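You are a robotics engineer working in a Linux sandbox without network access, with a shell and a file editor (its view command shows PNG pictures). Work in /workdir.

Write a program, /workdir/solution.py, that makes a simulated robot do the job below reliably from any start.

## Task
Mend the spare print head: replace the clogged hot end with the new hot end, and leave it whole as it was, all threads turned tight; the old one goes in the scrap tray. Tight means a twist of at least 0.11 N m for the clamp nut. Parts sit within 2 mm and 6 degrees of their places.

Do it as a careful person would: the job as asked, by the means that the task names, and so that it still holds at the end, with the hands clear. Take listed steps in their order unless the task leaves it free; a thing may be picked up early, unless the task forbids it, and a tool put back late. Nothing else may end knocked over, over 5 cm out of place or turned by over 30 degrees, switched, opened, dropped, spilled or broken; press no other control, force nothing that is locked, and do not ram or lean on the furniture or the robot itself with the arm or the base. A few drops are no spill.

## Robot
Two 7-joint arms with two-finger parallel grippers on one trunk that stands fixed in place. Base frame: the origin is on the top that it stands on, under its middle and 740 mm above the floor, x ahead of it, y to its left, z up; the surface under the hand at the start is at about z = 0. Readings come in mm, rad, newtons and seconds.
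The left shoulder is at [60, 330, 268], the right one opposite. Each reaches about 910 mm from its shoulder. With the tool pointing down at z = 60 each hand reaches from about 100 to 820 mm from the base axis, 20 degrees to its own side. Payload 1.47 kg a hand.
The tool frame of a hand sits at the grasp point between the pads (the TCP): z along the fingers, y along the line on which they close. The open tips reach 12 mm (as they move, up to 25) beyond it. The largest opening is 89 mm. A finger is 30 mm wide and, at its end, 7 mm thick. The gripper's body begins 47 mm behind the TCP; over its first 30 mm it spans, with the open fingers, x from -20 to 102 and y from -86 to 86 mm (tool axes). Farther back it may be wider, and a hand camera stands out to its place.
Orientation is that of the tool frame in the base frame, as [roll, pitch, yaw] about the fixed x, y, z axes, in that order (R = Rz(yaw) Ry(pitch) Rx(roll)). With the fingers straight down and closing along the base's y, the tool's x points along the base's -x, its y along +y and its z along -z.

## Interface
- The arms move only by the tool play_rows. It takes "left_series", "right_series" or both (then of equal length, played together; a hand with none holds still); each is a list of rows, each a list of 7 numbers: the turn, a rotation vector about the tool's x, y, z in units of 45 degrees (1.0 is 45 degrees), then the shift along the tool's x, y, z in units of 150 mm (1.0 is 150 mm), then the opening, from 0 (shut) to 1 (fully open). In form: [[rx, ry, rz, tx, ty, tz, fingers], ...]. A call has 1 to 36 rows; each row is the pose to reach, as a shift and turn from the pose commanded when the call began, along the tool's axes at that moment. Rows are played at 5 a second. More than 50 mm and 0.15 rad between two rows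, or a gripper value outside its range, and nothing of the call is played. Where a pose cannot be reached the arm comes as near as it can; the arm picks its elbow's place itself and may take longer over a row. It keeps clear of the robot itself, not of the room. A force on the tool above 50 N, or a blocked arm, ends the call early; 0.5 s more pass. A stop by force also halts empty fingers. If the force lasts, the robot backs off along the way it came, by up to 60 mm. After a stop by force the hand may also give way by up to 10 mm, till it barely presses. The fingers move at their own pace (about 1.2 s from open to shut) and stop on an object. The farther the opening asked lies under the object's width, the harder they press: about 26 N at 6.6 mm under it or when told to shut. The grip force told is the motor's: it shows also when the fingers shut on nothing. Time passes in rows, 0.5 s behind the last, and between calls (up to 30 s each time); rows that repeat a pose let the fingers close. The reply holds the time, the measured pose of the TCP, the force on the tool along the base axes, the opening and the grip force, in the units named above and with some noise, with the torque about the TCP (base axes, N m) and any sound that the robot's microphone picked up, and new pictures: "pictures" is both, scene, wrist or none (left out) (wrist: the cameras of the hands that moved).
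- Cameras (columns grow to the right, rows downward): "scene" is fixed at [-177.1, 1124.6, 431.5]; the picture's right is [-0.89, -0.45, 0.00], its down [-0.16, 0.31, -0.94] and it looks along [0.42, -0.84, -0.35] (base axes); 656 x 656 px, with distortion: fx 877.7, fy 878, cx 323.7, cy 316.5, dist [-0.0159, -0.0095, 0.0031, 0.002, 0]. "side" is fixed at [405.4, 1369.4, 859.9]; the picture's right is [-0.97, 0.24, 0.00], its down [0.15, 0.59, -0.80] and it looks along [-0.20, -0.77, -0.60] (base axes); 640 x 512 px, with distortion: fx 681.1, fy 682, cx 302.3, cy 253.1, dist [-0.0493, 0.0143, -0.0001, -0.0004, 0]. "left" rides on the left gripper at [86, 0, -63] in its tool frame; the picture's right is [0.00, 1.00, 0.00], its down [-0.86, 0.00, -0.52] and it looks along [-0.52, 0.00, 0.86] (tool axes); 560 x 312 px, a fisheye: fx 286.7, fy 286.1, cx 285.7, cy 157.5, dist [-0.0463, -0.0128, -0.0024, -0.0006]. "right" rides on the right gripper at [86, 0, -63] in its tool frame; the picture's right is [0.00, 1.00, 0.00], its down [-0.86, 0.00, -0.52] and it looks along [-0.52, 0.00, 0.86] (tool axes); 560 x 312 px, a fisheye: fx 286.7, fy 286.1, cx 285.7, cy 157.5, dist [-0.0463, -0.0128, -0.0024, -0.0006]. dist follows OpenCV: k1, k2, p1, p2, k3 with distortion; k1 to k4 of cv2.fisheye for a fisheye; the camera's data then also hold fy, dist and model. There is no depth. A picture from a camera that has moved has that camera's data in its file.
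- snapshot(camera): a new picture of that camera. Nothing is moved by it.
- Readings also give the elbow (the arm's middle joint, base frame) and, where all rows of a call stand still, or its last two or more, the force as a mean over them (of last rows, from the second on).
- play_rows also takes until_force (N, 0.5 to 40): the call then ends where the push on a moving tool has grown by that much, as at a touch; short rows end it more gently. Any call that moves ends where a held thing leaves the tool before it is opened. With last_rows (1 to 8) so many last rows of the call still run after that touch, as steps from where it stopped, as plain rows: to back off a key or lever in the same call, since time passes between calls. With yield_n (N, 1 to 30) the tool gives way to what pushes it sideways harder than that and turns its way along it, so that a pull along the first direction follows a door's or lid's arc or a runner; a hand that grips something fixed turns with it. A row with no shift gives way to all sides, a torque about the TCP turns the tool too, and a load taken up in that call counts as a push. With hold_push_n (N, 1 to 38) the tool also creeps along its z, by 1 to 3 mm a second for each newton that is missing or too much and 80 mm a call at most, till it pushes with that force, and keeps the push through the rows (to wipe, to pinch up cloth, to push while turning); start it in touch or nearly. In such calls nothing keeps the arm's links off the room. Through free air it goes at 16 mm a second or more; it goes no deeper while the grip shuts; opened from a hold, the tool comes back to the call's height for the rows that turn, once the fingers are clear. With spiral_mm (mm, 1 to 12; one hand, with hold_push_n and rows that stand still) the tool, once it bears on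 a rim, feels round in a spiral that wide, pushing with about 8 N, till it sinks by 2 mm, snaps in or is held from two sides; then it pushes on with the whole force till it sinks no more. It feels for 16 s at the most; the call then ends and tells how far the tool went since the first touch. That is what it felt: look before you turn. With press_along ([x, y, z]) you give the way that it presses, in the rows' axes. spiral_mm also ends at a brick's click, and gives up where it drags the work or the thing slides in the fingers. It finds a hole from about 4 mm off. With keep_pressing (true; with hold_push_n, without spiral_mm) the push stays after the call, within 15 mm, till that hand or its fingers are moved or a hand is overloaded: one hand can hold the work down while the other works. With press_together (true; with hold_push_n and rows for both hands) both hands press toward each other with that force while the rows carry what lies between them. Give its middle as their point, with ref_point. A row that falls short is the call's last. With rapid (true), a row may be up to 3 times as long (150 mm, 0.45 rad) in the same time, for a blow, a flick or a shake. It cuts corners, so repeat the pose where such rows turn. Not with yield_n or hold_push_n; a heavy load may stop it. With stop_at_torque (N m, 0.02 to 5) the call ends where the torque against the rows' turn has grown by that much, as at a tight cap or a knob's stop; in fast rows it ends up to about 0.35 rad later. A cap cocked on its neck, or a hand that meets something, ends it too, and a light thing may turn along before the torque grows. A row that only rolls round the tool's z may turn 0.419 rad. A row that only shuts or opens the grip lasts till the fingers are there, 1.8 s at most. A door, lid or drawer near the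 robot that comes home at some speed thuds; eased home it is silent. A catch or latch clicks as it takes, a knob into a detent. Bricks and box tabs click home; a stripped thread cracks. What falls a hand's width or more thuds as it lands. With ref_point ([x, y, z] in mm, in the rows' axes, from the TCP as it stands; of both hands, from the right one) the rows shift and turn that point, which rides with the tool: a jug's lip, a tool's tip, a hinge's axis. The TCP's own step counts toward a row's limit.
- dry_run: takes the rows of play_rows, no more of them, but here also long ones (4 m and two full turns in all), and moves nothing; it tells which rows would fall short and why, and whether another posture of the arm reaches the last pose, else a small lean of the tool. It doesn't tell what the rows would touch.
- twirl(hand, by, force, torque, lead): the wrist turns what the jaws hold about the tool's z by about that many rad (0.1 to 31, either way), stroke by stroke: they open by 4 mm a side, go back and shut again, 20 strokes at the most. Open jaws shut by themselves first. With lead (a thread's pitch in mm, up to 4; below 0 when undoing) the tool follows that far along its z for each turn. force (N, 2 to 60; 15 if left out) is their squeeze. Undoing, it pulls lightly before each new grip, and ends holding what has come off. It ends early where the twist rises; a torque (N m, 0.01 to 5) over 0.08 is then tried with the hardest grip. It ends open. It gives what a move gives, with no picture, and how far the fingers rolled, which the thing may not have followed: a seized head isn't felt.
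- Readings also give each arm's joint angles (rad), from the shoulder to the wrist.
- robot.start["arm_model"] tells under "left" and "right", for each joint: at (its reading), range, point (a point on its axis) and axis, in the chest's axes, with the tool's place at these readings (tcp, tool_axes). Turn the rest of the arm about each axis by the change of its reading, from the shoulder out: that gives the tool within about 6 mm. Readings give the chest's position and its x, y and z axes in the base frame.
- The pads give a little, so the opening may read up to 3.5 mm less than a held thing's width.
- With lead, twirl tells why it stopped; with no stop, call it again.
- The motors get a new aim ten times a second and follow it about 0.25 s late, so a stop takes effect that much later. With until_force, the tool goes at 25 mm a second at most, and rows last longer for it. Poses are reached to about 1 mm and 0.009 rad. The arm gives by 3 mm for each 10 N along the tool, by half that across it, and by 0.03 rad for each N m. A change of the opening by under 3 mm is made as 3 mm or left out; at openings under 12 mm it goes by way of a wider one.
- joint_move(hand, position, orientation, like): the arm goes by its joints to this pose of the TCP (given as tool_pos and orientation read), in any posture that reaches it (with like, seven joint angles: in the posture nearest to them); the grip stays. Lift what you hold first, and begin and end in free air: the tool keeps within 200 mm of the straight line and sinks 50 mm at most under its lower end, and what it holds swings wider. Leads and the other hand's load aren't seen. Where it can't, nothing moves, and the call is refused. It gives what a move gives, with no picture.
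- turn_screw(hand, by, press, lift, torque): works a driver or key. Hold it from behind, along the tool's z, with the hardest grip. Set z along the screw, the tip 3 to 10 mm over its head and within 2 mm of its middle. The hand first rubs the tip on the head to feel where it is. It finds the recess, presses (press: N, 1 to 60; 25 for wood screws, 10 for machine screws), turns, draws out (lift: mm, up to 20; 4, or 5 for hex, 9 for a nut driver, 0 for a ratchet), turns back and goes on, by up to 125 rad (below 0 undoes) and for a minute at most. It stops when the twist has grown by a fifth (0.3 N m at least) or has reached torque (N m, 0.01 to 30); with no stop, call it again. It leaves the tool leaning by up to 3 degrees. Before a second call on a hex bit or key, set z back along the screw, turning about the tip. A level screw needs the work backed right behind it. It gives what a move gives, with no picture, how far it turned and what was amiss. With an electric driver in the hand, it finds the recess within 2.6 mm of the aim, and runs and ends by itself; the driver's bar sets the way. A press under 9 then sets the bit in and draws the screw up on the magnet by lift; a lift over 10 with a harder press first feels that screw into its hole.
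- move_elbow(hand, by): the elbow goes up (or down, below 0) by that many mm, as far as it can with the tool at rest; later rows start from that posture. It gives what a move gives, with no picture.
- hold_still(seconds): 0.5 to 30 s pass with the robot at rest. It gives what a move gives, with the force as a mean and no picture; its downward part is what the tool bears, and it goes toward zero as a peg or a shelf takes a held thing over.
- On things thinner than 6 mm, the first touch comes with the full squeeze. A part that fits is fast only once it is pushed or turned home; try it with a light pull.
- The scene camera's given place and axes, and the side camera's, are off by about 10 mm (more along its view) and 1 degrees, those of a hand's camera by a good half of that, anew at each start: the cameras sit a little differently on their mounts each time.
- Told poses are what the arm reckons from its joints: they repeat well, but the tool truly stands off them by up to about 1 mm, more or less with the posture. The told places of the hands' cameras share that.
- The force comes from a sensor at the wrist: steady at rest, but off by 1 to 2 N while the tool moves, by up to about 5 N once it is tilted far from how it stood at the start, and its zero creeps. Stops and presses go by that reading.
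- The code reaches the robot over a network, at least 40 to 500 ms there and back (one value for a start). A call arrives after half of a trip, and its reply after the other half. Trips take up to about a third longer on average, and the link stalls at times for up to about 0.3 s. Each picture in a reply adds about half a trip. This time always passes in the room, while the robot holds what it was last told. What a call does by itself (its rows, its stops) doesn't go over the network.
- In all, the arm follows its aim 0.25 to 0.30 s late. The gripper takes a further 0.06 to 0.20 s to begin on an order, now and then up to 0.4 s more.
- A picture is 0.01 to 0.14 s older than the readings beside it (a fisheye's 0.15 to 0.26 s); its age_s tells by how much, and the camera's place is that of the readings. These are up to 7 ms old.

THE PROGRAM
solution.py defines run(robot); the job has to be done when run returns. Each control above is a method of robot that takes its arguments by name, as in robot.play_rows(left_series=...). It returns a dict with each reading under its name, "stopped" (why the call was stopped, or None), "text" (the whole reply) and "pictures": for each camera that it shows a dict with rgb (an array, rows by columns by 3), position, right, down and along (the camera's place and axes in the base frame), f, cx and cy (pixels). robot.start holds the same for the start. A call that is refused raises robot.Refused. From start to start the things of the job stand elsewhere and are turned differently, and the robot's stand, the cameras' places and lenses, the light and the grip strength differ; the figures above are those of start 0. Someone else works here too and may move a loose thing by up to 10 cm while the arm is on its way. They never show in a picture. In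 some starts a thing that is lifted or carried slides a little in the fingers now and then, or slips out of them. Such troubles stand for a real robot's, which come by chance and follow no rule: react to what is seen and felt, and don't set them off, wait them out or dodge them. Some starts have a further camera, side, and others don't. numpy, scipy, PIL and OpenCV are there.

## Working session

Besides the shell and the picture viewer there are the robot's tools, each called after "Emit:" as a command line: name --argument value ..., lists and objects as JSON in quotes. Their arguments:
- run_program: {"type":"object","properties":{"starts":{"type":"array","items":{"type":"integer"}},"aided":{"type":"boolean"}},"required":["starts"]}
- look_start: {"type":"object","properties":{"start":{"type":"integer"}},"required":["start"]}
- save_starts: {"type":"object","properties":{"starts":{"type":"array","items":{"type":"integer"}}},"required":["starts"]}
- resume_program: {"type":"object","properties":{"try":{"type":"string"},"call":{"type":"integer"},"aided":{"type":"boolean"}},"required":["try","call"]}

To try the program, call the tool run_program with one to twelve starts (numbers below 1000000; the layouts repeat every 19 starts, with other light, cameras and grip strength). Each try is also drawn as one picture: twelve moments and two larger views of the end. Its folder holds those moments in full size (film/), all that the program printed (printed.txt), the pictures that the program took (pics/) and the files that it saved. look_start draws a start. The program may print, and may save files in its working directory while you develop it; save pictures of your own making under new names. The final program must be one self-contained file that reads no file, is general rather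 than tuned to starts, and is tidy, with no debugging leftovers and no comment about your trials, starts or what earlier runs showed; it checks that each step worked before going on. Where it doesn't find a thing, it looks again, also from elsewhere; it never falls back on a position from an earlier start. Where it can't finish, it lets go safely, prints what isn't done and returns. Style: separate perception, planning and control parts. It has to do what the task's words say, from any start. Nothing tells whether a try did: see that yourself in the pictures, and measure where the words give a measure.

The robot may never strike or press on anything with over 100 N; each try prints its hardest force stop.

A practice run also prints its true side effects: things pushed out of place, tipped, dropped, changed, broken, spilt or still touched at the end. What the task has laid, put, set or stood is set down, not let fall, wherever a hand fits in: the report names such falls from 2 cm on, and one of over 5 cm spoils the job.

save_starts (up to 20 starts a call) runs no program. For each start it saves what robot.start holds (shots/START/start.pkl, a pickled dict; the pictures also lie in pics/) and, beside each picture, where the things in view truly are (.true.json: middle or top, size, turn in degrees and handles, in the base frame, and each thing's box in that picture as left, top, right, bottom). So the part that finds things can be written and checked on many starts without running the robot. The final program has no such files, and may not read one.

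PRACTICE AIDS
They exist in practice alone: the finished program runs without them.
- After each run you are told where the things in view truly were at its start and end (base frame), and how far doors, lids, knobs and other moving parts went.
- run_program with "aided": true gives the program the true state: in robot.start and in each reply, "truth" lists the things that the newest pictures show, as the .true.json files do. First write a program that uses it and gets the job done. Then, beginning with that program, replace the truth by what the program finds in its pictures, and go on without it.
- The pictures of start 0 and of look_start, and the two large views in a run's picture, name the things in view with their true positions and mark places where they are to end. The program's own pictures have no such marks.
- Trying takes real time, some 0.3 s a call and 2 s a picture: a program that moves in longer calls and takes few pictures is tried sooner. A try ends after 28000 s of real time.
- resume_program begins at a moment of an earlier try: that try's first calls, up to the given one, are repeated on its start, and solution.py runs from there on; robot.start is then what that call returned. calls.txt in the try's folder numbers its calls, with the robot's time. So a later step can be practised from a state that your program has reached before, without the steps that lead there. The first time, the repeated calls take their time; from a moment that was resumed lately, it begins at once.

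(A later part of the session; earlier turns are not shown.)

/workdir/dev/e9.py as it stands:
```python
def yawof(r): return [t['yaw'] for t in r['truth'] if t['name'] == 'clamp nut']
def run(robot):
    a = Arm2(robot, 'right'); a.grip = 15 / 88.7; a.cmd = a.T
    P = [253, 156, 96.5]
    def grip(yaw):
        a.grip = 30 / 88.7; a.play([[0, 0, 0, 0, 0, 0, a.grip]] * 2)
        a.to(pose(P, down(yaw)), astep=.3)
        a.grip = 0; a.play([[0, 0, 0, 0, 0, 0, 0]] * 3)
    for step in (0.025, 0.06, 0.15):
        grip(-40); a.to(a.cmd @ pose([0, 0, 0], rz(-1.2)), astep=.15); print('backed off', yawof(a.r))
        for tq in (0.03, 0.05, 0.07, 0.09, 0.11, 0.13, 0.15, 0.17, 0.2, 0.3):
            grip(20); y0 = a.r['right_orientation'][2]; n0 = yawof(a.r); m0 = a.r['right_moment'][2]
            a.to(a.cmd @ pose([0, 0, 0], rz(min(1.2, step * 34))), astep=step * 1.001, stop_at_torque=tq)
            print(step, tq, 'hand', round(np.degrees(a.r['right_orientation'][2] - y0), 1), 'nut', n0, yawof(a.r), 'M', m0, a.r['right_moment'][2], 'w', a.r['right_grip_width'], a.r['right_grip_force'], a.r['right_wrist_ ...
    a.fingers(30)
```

Emit:
resume_program --try "008_start9" --call 474 --aided true

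```text
start 9: the program crashed; ended at 899 s after 2 calls; force stops 0; side effects: none; picture: runs/010_start9/film.png
truly, at the start (base frame, mm): new hot end middle [117.0, 197.0, 11.0], turned 85.0 degrees; fan shroud middle [228.0, 170.0, 50.0], turned -90.0 degrees; clamp nut middle [253.0, 156.0, 70.0], turned -90.0 degrees; clogged hot end middle [209.0, 170.0, 44.0], turned -90.0 degrees; scrap top [230.0, 370.0, 4.0], turned -87.0 degrees; leaflet middle [453.0, 274.0, 133.0], turned -75.0 degrees; scrap tray middle [230.0, 370.0, 13.0], turned -87.0 degrees; ball bearing middle [290.0, -214.0, 16.0], turned -90.0 degrees
truly, at the end (base frame, mm): new hot end middle [117.0, 197.0, 11.0], turned 85.0 degrees; fan shroud middle [228.0, 170.0, 50.0], turned -90.0 degrees; clamp nut middle [253.0, 156.0, 70.0], turned -170.0 degrees; clogged hot end middle [339.0, -25.0, 11.0], turned -90.0 degrees; scrap top [230.0, 370.0, 4.0], turned -87.0 degrees; leaflet middle [453.0, 274.0, 133.0], turned -75.0 degrees; scrap tray middle [230.0, 370.0, 13.0], turned -87.0 degrees; axle pin middle [141.0, -230.0, 7.0], turned -170.0 degrees
Traceback (most recent call last):
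  File "solution.py", line 162, in run
    grip(-40); a.to(a.cmd @ pose([0, 0, 0], rz(-1.2)), astep=.15); print('backed off', yawof(a.r))
    ~~~~^^^^^
  File "solution.py", line 159, in grip
    a.to(pose(P, down(yaw)), astep=.3)
    ~~~~^^^^^^^^^^^^^^^^^^^^^^^^^^^^^^
  File "solution.py", line 144, in to
    self.play(rows + rows[-1:] * hold, **kw)
    ~~~~~~~~~^^^^^^^^^^^^^^^^^^^^^^^^^^^^^^^
  File "solution.py", line 87, in play
    self.r = self.robot.play_rows(**{self.side + '_series': [[float(v) for v in r] for r in rows]}, **kw)
             ~~~~~~~~~~~~~~~~~~~~^^^^^^^^^^^^^^^^^^^^^^^^^^^^^^^^^^^^^^^^^^^^^^^^^^^^^^^^^^^^^^^^^^^^^^^^
Refused: row 1 steps farther than a row can; nothing moved
```

```bash
cd /workdir/dev; sed -i 's/astep=.3)/astep=.14)/; s/astep=.15)/astep=.14)/; s/0.06, 0.15):/0.06, 0.14):/' e9.py; cat kin.py base.py e9.py > ../solution.py
python3 - <<'EOF'
import pickle, cv2, numpy as np
L=pickle.load(open('/workdir/runs/005_start9/log_right.pkl','rb'))
L2=pickle.load(open('/workdir/runs/006_start9/log_right.pkl','rb'))
L4=pickle.load(open('/workdir/runs/008_start9/log_right.pkl','rb'))
ims=[L[3],L[4],L2[0],L2[1],L4[11],L4[12]]
out=[cv2.resize(l['pic']['rgb'][60:260,180:400,::-1],None,fx=2.2,fy=2.2,interpolation=cv2.INTER_CUBIC) for l in ims]
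cv2.imwrite('/workdir/v/nut.png',np.vstack([np.hstack(out[:3]),np.hstack(out[3:])]))
EOF
```

```text
(no output)
```

Emit:
resume_program --try "008_start9" --call 474 --aided true

```text
start 9: the program ran to its end; ended at 1147 s after 133 calls; force stops 0; side effects: none; picture: runs/011_start9/film.png
truly, at the start (base frame, mm): new hot end middle [117.0, 197.0, 11.0], turned 85.0 degrees; fan shroud middle [228.0, 170.0, 50.0], turned -90.0 degrees; clamp nut middle [253.0, 156.0, 70.0], turned -90.0 degrees; clogged hot end middle [209.0, 170.0, 44.0], turned -90.0 degrees; scrap top [230.0, 370.0, 4.0], turned -87.0 degrees; leaflet middle [453.0, 274.0, 133.0], turned -75.0 degrees; scrap tray middle [230.0, 370.0, 13.0], turned -87.0 degrees; ball bearing middle [290.0, -214.0, 16.0], turned -90.0 degrees
truly, at the end (base frame, mm): new hot end middle [117.0, 197.0, 11.0], turned 85.0 degrees; fan shroud middle [228.0, 170.0, 50.0], turned -91.0 degrees; clamp nut middle [253.0, 156.0, 70.0], turned 168.0 degrees; clogged hot end middle [339.0, -25.0, 11.0], turned -90.0 degrees; scrap top [230.0, 370.0, 4.0], turned -87.0 degrees; leaflet middle [453.0, 274.0, 133.0], turned -75.0 degrees; scrap tray middle [230.0, 370.0, 13.0], turned -87.0 degrees; axle pin middle [141.0, -230.0, 7.0], turned -170.0 degrees
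None
backed off [-123.0]
0.06 0.03 hand -43.8 nut [-123.0] [-167.0] M -0.01 -0.02 w 20.9 28.2 [0.5, -0.2, 0.9] stopped in row 14 (right hand): the torq
0.06 0.05 hand -3.0 nut [-167.0] [-170.0] M 0.0 -0.03 w 20.9 27.8 [0.3, 1.0, 0.4] stopped in row 3 (right hand): the torqu
0.06 0.07 hand -2.9 nut [-170.0] [-173.0] M -0.01 -0.06 w 20.9 28.2 [0.2, -0.4, 1.5] stopped in row 3 (right hand): the torqu
0.06 0.09 hand -4.3 nut [-173.0] [-176.0] M 0.05 -0.08 w 20.9 28.1 [0.2, 0.5, 0.8] stopped in row 3 (right hand): the torqu
0.06 0.11 hand -1.9 nut [-176.0] [-176.0] M -0.03 -0.07 w 20.9 28.3 [-0.1, -1.2, 1.5] stopped in row 2 (right hand): the torqu
0.06 0.13 hand -6.7 nut [-176.0] [-178.0] M 0.07 -0.08 w 20.9 28.0 [-0.3, 0.8, 0.6] stopped in row 3 (right hand): the torqu
0.06 0.15 hand -6.0 nut [-178.0] [-178.0] M -0.05 -0.07 w 20.9 28.1 [0.0, 1.6, 0.4] stopped in row 3 (right hand): the torqu
0.06 0.17 hand -13.5 nut [-178.0] [178.0] M 0.0 -0.06 w 20.9 27.8 [0.2, 0.3, 0.5] stopped in row 5 (right hand): the torqu
0.06 0.2 hand -68.5 nut [178.0] [167.0] M -0.03 0.13 w 20.9 27.8 [0.1, -0.1, 0.8] None
0.06 0.3 hand -68.4 nut [167.0] [164.0] M 0.0 0.06 w 20.9 27.7 [0.8, 1.1, 0.5] None
backed off [-163.0]
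0.14 0.03 hand -5.2 nut [-163.0] [-168.0] M 0.01 -0.01 w 21.1 28.5 [0.3, 1.4, 0.6] stopped in row 3 (right hand): the torqu
0.14 0.05 hand -3.0 nut [-168.0] [-171.0] M -0.03 -0.03 w 20.9 28.2 [-0.1, -0.3, 1.5] stopped in row 2 (right hand): the torqu
0.14 0.07 hand -1.6 nut [-171.0] [-173.0] M 0.01 -0.06 w 20.9 27.9 [0.3, 0.4, 0.6] stopped in row 2 (right hand): the torqu
0.14 0.09 hand -8.3 nut [-173.0] [-178.0] M 0.03 -0.07 w 20.9 27.9 [0.0, 0.5, 0.5] stopped in row 3 (right hand): the torqu
0.14 0.11 hand -1.7 nut [-178.0] [-175.0] M 0.01 0.01 w 20.9 27.9 [-0.1, -1.2, 1.6] stopped in row 2 (right hand): the torqu
0.14 0.13 hand -3.9 nut [-175.0] [-175.0] M -0.01 -0.06 w 20.9 27.8 [-0.1, -0.1, 1.0] stopped in row 2 (right hand): the torqu
0.14 0.15 hand -6.3 nut [-175.0] [-177.0] M 0.03 -0.1 w 20.9 28.1 [-0.6, 0.2, 0.6] stopped in row 3 (right hand): the torqu
0.14 0.17 hand -12.2 nut [-177.0] [180.0] M 0.01 -0.02 w 20.9 27.9 [-0.2, 1.0, 0.6] stopped in row 3 (right hand): the torqu
0.14 0.2 hand -14.8 nut [180.0] [177.0] M 0.08 -0.1 w 20.9 28.0 [0.2, 1.0, 0.6] stopped in row 3 (right hand): the torqu
0.14 0.3 hand -68.5 nut [177.0] [168.0] M 0.02 0.07 w 20.9 28.2 [1.3, 1.6, 0.4] None
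fingers 30 30.0 0.0 F [0.2, 0.1, 0.3] [-0.02, 0.02, 0.0] [253.4, 156.0, 96.3]
```

View /workdir/v/nut.png

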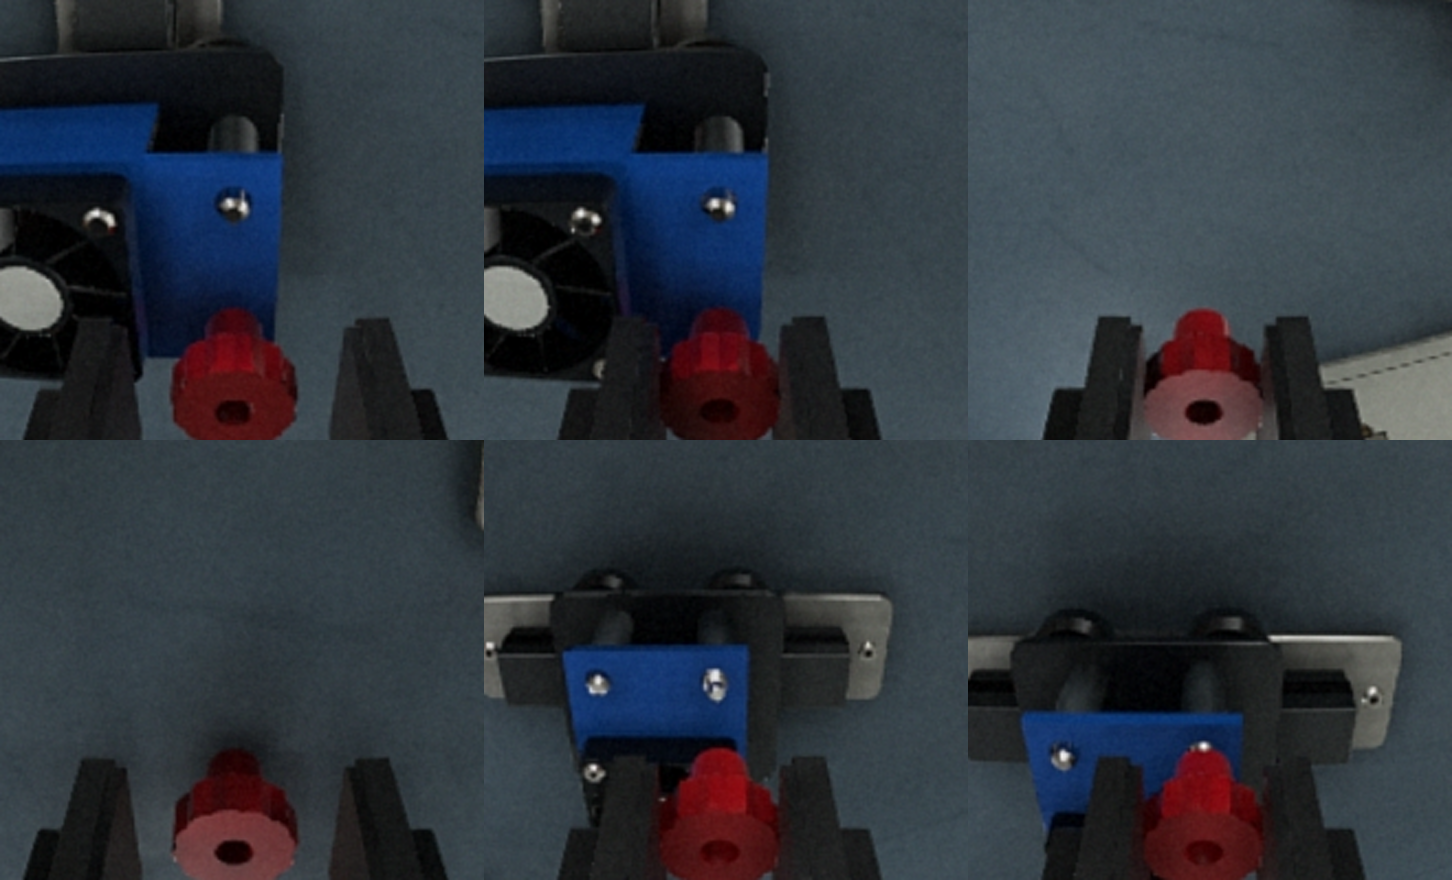

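```bash
cd /workdir/runs/011_start9; cut -c1-150 printed.txt | head -14; tail -5 calls.txt | cut -c1-400
```

```text
backed off [-101.0]
0.025 0.03 hand -48.4 nut [-101.0] [-149.0] M 0.01 0.02 w 20.9 27.6 [0.7, 0.4, 0.3] None
0.025 0.05 hand -18.3 nut [-149.0] [-168.0] M 0.01 -0.01 w 20.9 27.6 [0.2, -0.2, 0.9] stopped in row 14 (right hand): the torq
0.025 0.07 hand -4.0 nut [-168.0] [-172.0] M 0.02 -0.01 w 20.9 28.0 [0.5, 1.0, 0.3] stopped in row 4 (right hand): the torqu
0.025 0.09 hand -1.5 nut [-172.0] [-173.0] M 0.01 -0.07 w 20.9 27.9 [0.3, -0.7, 0.9] stopped in row 3 (right hand): the torqu
0.025 0.11 hand -3.0 nut [-173.0] [-176.0] M 0.0 -0.04 w 20.9 27.8 [0.6, 0.1, 0.1] stopped in row 3 (right hand): the torqu
0.025 0.13 hand -5.1 nut [-176.0] [-178.0] M -0.02 -0.02 w 20.9 27.3 [0.7, 0.7, 0.3] stopped in row 4 (right hand): the torqu
0.025 0.15 hand -8.6 nut [-178.0] [-180.0] M 0.04 0.0 w 20.9 28.6 [0.2, 0.4, 0.7] stopped in row 7 (right hand): the torqu
0.025 0.17 hand -12.8 nut [-180.0] [178.0] M -0.04 -0.1 w 20.9 28.3 [0.5, 1.1, 0.2] stopped in row 11 (right hand): the torq
0.025 0.2 hand -18.6 nut [178.0] [174.0] M -0.06 -0.05 w 20.9 28.0 [0.6, 1.9, 0.4] stopped in row 14 (right hand): the torq
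0.025 0.3 hand -48.5 nut [174.0] [168.0] M -0.06 0.12 w 20.9 27.7 [0.1, 0.2, 0.6] None
backed off [-123.0]
0.06 0.03 hand -43.8 nut [-123.0] [-167.0] M -0.01 -0.02 w 20.9 28.2 [0.5, -0.2, 0.9] stopped in row 14 (right hand): the torq
0.06 0.05 hand -3.0 nut [-167.0] [-170.0] M 0.0 -0.03 w 20.9 27.8 [0.3, 1.0, 0.4] stopped in row 3 (right hand): the torqu
603 1138.2 s play_rows
604 1139.5 s play_rows
605 1141.2 s play_rows
606 1145.5 s play_rows
607 1147.3 s play_rows
```

```bash
cd /workdir; python3 - <<'EOF'
import pickle, cv2, numpy as np
L2=pickle.load(open('/workdir/runs/006_start9/log_right.pkl','rb'))
L3=pickle.load(open('/workdir/runs/007_start9/log_right.pkl','rb'))
L5=pickle.load(open('/workdir/runs/002_start9/log_right.pkl','rb'))
ims=[L2[13],L2[14],L2[15],L2[16],L2[17],L2[18]]
g=lambda im:(255*(im/255.)**0.7).astype(np.uint8)
out=[cv2.resize(g(l['pic']['rgb'][30:290,130:440,::-1]),None,fx=2,fy=2,interpolation=cv2.INTER_CUBIC) for l in ims]
cv2.imwrite('/workdir/v/a.png',np.vstack([np.hstack(out[:3]),np.hstack(out[3:])]))
ims=[L3[0],L3[1],L3[2],L3[14],L3[15],L5[9]]
out=[cv2.resize(g(l['pic']['rgb'][52:312,130:440,::-1]),None,fx=2,fy=2,interpolation=cv2.INTER_CUBIC) for l in ims]
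cv2.imwrite('/workdir/v/b.png',np.vstack([np.hstack(out[:3]),np.hstack(out[3:])]))
EOF
```

```text
(no output)
```

View /workdir/v/a.png

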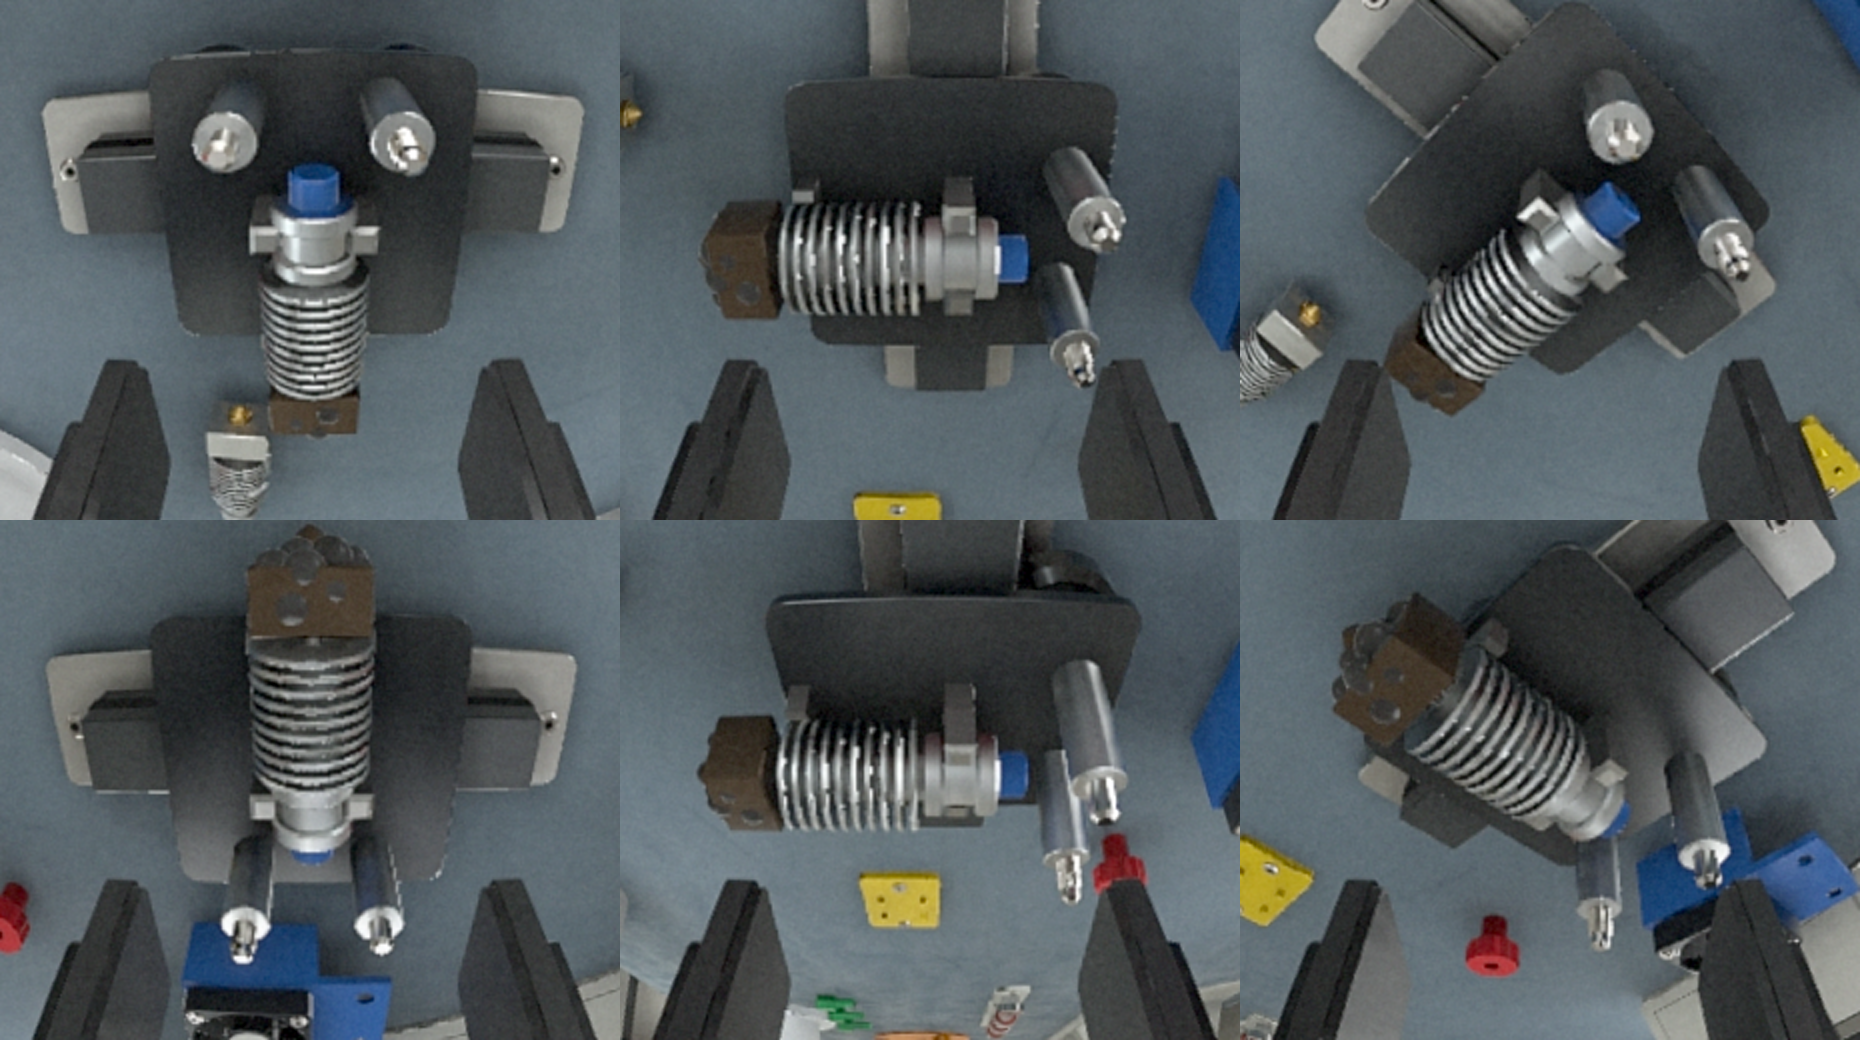

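View /workdir/v/b.png

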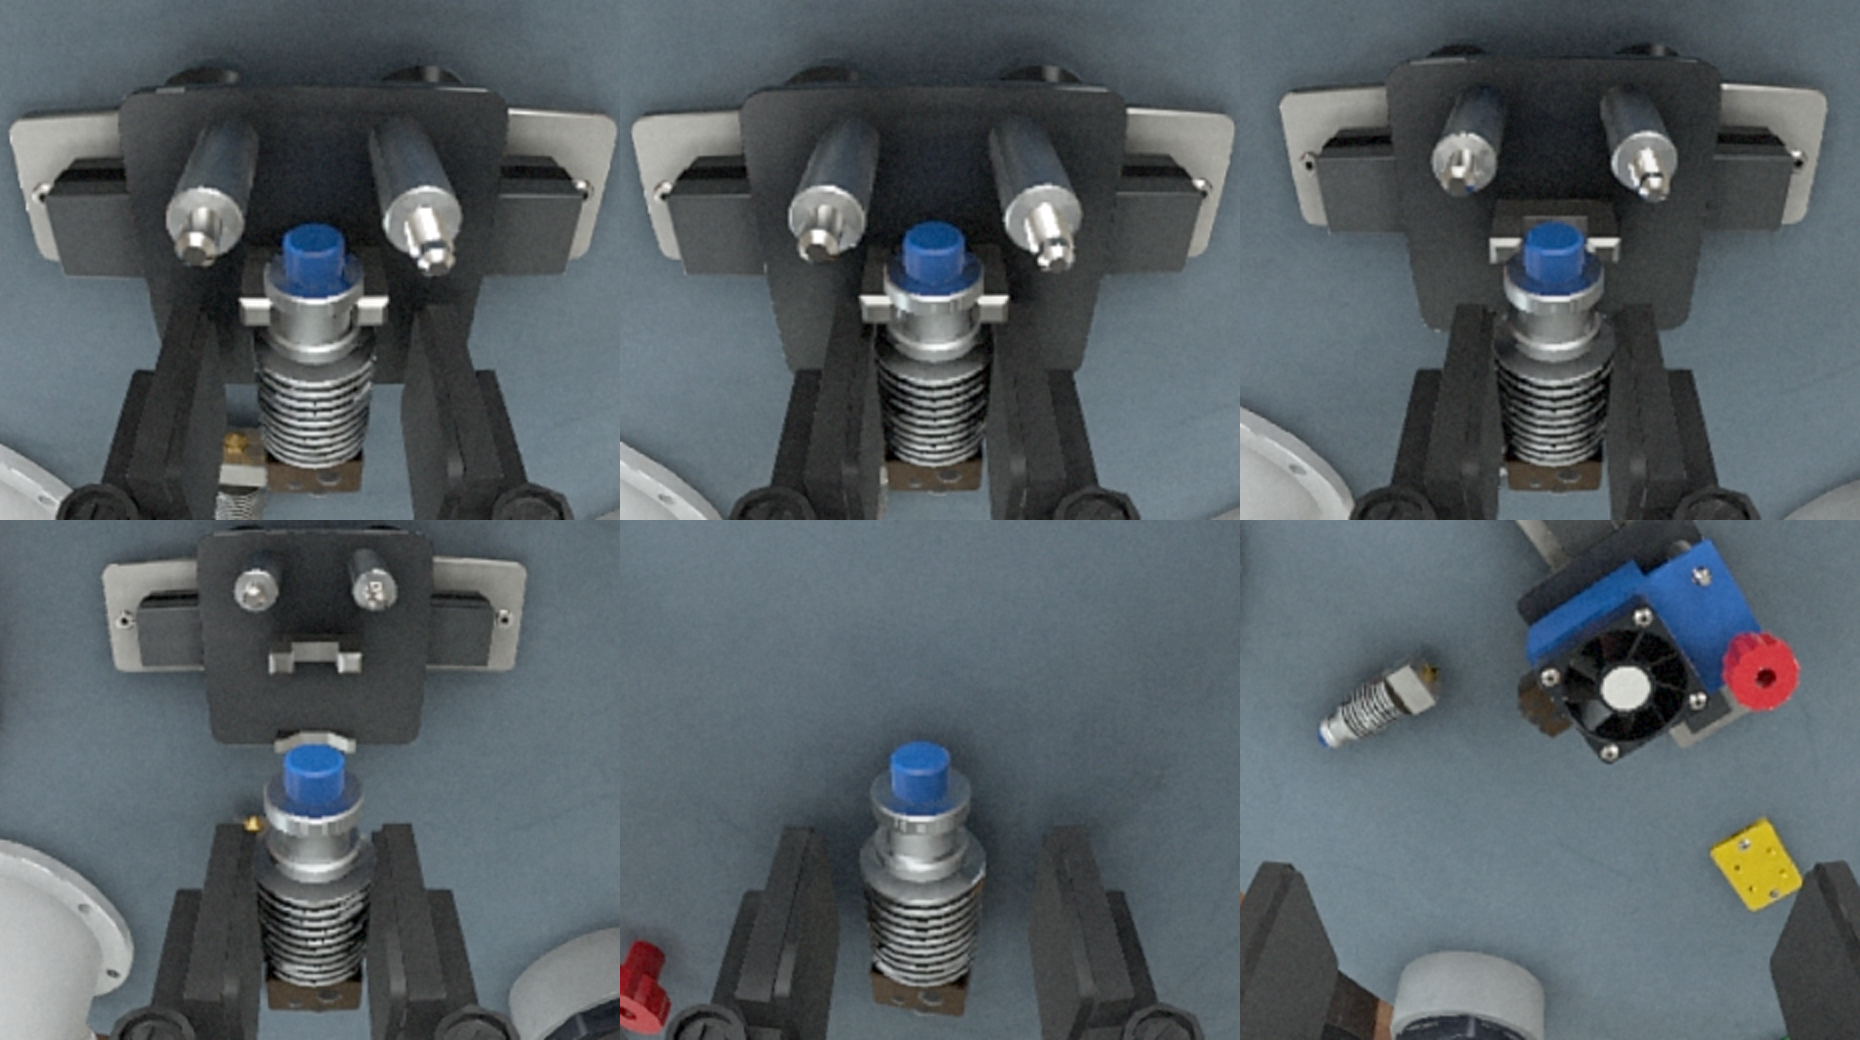

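Emit:
save_starts --starts '[19,20,21,22,23,24,25,26,27,28,29,30,31,32,33,34,35,36,37,5003]'

```text
shots/19: start.pkl, pics/000_scene.true.json, pics/000_right.true.json, pics/000_left.true.json, pics/000_side.true.json
shots/20: start.pkl, pics/000_scene.true.json, pics/000_right.true.json, pics/000_left.true.json, pics/000_side.true.json
shots/21: start.pkl, pics/000_scene.true.json, pics/000_right.true.json, pics/000_left.true.json, pics/000_side.true.json
shots/22: start.pkl, pics/000_scene.true.json, pics/000_right.true.json, pics/000_left.true.json, pics/000_side.true.json
shots/23: start.pkl, pics/000_scene.true.json, pics/000_right.true.json, pics/000_left.true.json, pics/000_side.true.json
shots/24: start.pkl, pics/000_scene.true.json, pics/000_right.true.json, pics/000_left.true.json, pics/000_side.true.json
shots/25: start.pkl, pics/000_scene.true.json, pics/000_right.true.json, pics/000_left.true.json, pics/000_side.true.json
shots/26: start.pkl, pics/000_scene.true.json, pics/000_right.true.json, pics/000_left.true.json, pics/000_side.true.json
shots/27: start.pkl, pics/000_scene.true.json, pics/000_right.true.json, pics/000_left.true.json, pics/000_side.true.json
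shots/28: start.pkl, pics/000_scene.true.json, pics/000_right.true.json, pics/000_left.true.json, pics/000_side.true.json
shots/29: start.pkl, pics/000_scene.true.json, pics/000_right.true.json, pics/000_left.true.json, pics/000_side.true.json
shots/30: start.pkl, pics/000_scene.true.json, pics/000_right.true.json, pics/000_left.true.json, pics/000_side.true.json
shots/31: start.pkl, pics/000_scene.true.json, pics/000_right.true.json, pics/000_left.true.json, pics/000_side.true.json
shots/32: start.pkl, pics/000_scene.true.json, pics/000_right.true.json, pics/000_left.true.json, pics/000_side.true.json
shots/33: start.pkl, pics/000_scene.true.json, pics/000_right.true.json, pics/000_left.true.json, pics/000_side.true.json
shots/34: start.pkl, pics/000_scene.true.json, pics/000_right.true.json, pics/000_left.true.json, pics/000_side.true.json
shots/35: start.pkl, pics/000_scene.true.json, pics/000_right.true.json, pics/000_left.true.json, pics/000_side.true.json
shots/36: start.pkl, pics/000_scene.true.json, pics/000_right.true.json, pics/000_left.true.json, pics/000_side.true.json
shots/37: start.pkl, pics/000_scene.true.json, pics/000_right.true.json, pics/000_left.true.json, pics/000_side.true.json
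shots/5003: start.pkl, pics/000_scene.true.json, pics/000_right.true.json, pics/000_left.true.json, pics/000_side.true.json
```

```bash
cd /workdir; python3 - <<'EOF'
import pickle, json, glob, cv2, numpy as np
ims=[]
for i in list(range(19,38))+[5003]:
    s=pickle.load(open(f'shots/{i}/start.pkl','rb'))
    th={}
    for f in glob.glob(f'shots/{i}/pics/*.true.json'):
        for t in json.load(open(f))['things']: th[t['name']]=t
    print(i,i%19,[(n[:7],th[n]['centre'][:2],th[n]['yaw']) for n in('fan shroud','new hot end','scrap tray') if n in th], np.round(s['left_tool_pos']),np.round(s['right_tool_pos']))
    im=cv2.resize(s['pictures']['side']['rgb'][:,:,::-1],(400,320),interpolation=cv2.INTER_AREA); cv2.putText(im,str(i),(5,20),0,.7,(0,0,255),2); ims.append(im)
cv2.imwrite('v/a.png',np.vstack([np.hstack(ims[k:k+5]) for k in range(0,20,5)]))
EOF
```

```text
19 0 [('fan shr', [228.0, 370.0], -90.0), ('new hot', [319.0, 323.0], 154.0), ('scrap t', [230.0, 570.0], -87.0)] [ 69. 731. 356.] [316.  50. 373.]
20 1 [('fan shr', [228.0, 370.0], -90.0), ('new hot', [196.0, 146.0], 154.0), ('scrap t', [230.0, 570.0], -87.0)] [ 68. 730. 303.] [390.  38. 279.]
21 2 [('fan shr', [112.0, -143.0], -45.0), ('new hot', [362.0, -245.0], 88.0)] [462. -18. 312.] [ 413. -432.  335.]
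22 3 [('fan shr', [228.0, 370.0], -90.0), ('new hot', [305.0, 193.0], -97.0), ('scrap t', [230.0, 570.0], -87.0)] [ 68. 730. 331.] [385.  69. 335.]
23 4 [('fan shr', [228.0, 370.0], -90.0), ('new hot', [235.0, 264.0], 48.0), ('scrap t', [230.0, 570.0], -87.0)] [ 68. 730. 317.] [463.   2. 302.]
24 5 [('fan shr', [228.0, 270.0], -90.0), ('new hot', [133.0, 208.0], -176.0), ('scrap t', [230.0, 470.0], -87.0)] [386. 491. 301.] [388.  57. 285.]
25 6 [('fan shr', [112.0, -72.0], -45.0), ('new hot', [307.0, -278.0], 18.0), ('scrap t', [35.0, -155.0], 53.0)] [321. -12. 276.] [ 352. -389.  366.]
26 7 [('fan shr', [122.0, 80.0], 90.0), ('new hot', [40.0, 95.0], 95.0)] [352. 389. 330.] [463.   2. 360.]
27 8 [('fan shr', [228.0, 270.0], -90.0), ('new hot', [332.0, 197.0], -133.0), ('scrap t', [230.0, 470.0], -87.0)] [373. 521. 344.] [388.  54. 322.]
28 9 [('fan shr', [228.0, 170.0], -90.0), ('new hot', [117.0, 197.0], 85.0), ('scrap t', [230.0, 370.0], -87.0)] [336. 517. 373.] [459.  61. 275.]
29 10 [('fan shr', [228.0, 270.0], -90.0), ('new hot', [338.0, 214.0], 96.0), ('scrap t', [133.0, 184.0], -102.0)] [329. 420. 362.] [390.  32. 309.]
30 11 [('fan shr', [228.0, 370.0], -90.0), ('new hot', [238.0, 272.0], -47.0), ('scrap t', [230.0, 570.0], -87.0)] [ 69. 730. 342.] [457.  72. 265.]
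31 12 [('fan shr', [228.0, 370.0], -90.0), ('new hot', [18.0, 179.0], 64.0), ('scrap t', [230.0, 570.0], -87.0)] [ 68. 730. 374.] [389.  43. 326.]
32 13 [('fan shr', [228.0, 270.0], -90.0), ('new hot', [274.0, 343.0], 47.0), ('scrap t', [230.0, 470.0], -87.0)] [316. 413. 373.] [390.  32. 331.]
33 14 [('fan shr', [228.0, 270.0], -90.0), ('new hot', [141.0, 140.0], -3.0), ('scrap t', [230.0, 470.0], -87.0)] [321. 427. 371.] [463.  20. 363.]
34 15 [('fan shr', [122.0, 80.0], 90.0), ('new hot', [237.0, 64.0], -5.0)] [408. 345. 320.] [463.  -1. 287.]
35 16 [('fan shr', [228.0, 320.0], -90.0), ('new hot', [286.0, 204.0], -33.0), ('scrap t', [230.0, 520.0], -87.0)] [186. 710. 318.] [524.  26. 278.]
36 17 [('fan shr', [228.0, 270.0], -90.0), ('new hot', [157.0, 155.0], -115.0), ('scrap t', [230.0, 470.0], -87.0)] [315. 450. 373.] [390.  32. 286.]
37 18 [('fan shr', [122.0, 80.0], 90.0), ('new hot', [220.0, 137.0], -67.0)] [408. 403. 310.] [391.  22. 366.]
5003 6 [('fan shr', [112.0, -72.0], -45.0), ('new hot', [307.0, -278.0], 18.0)] [463.  -3. 308.] [ 348. -412.  366.]
```

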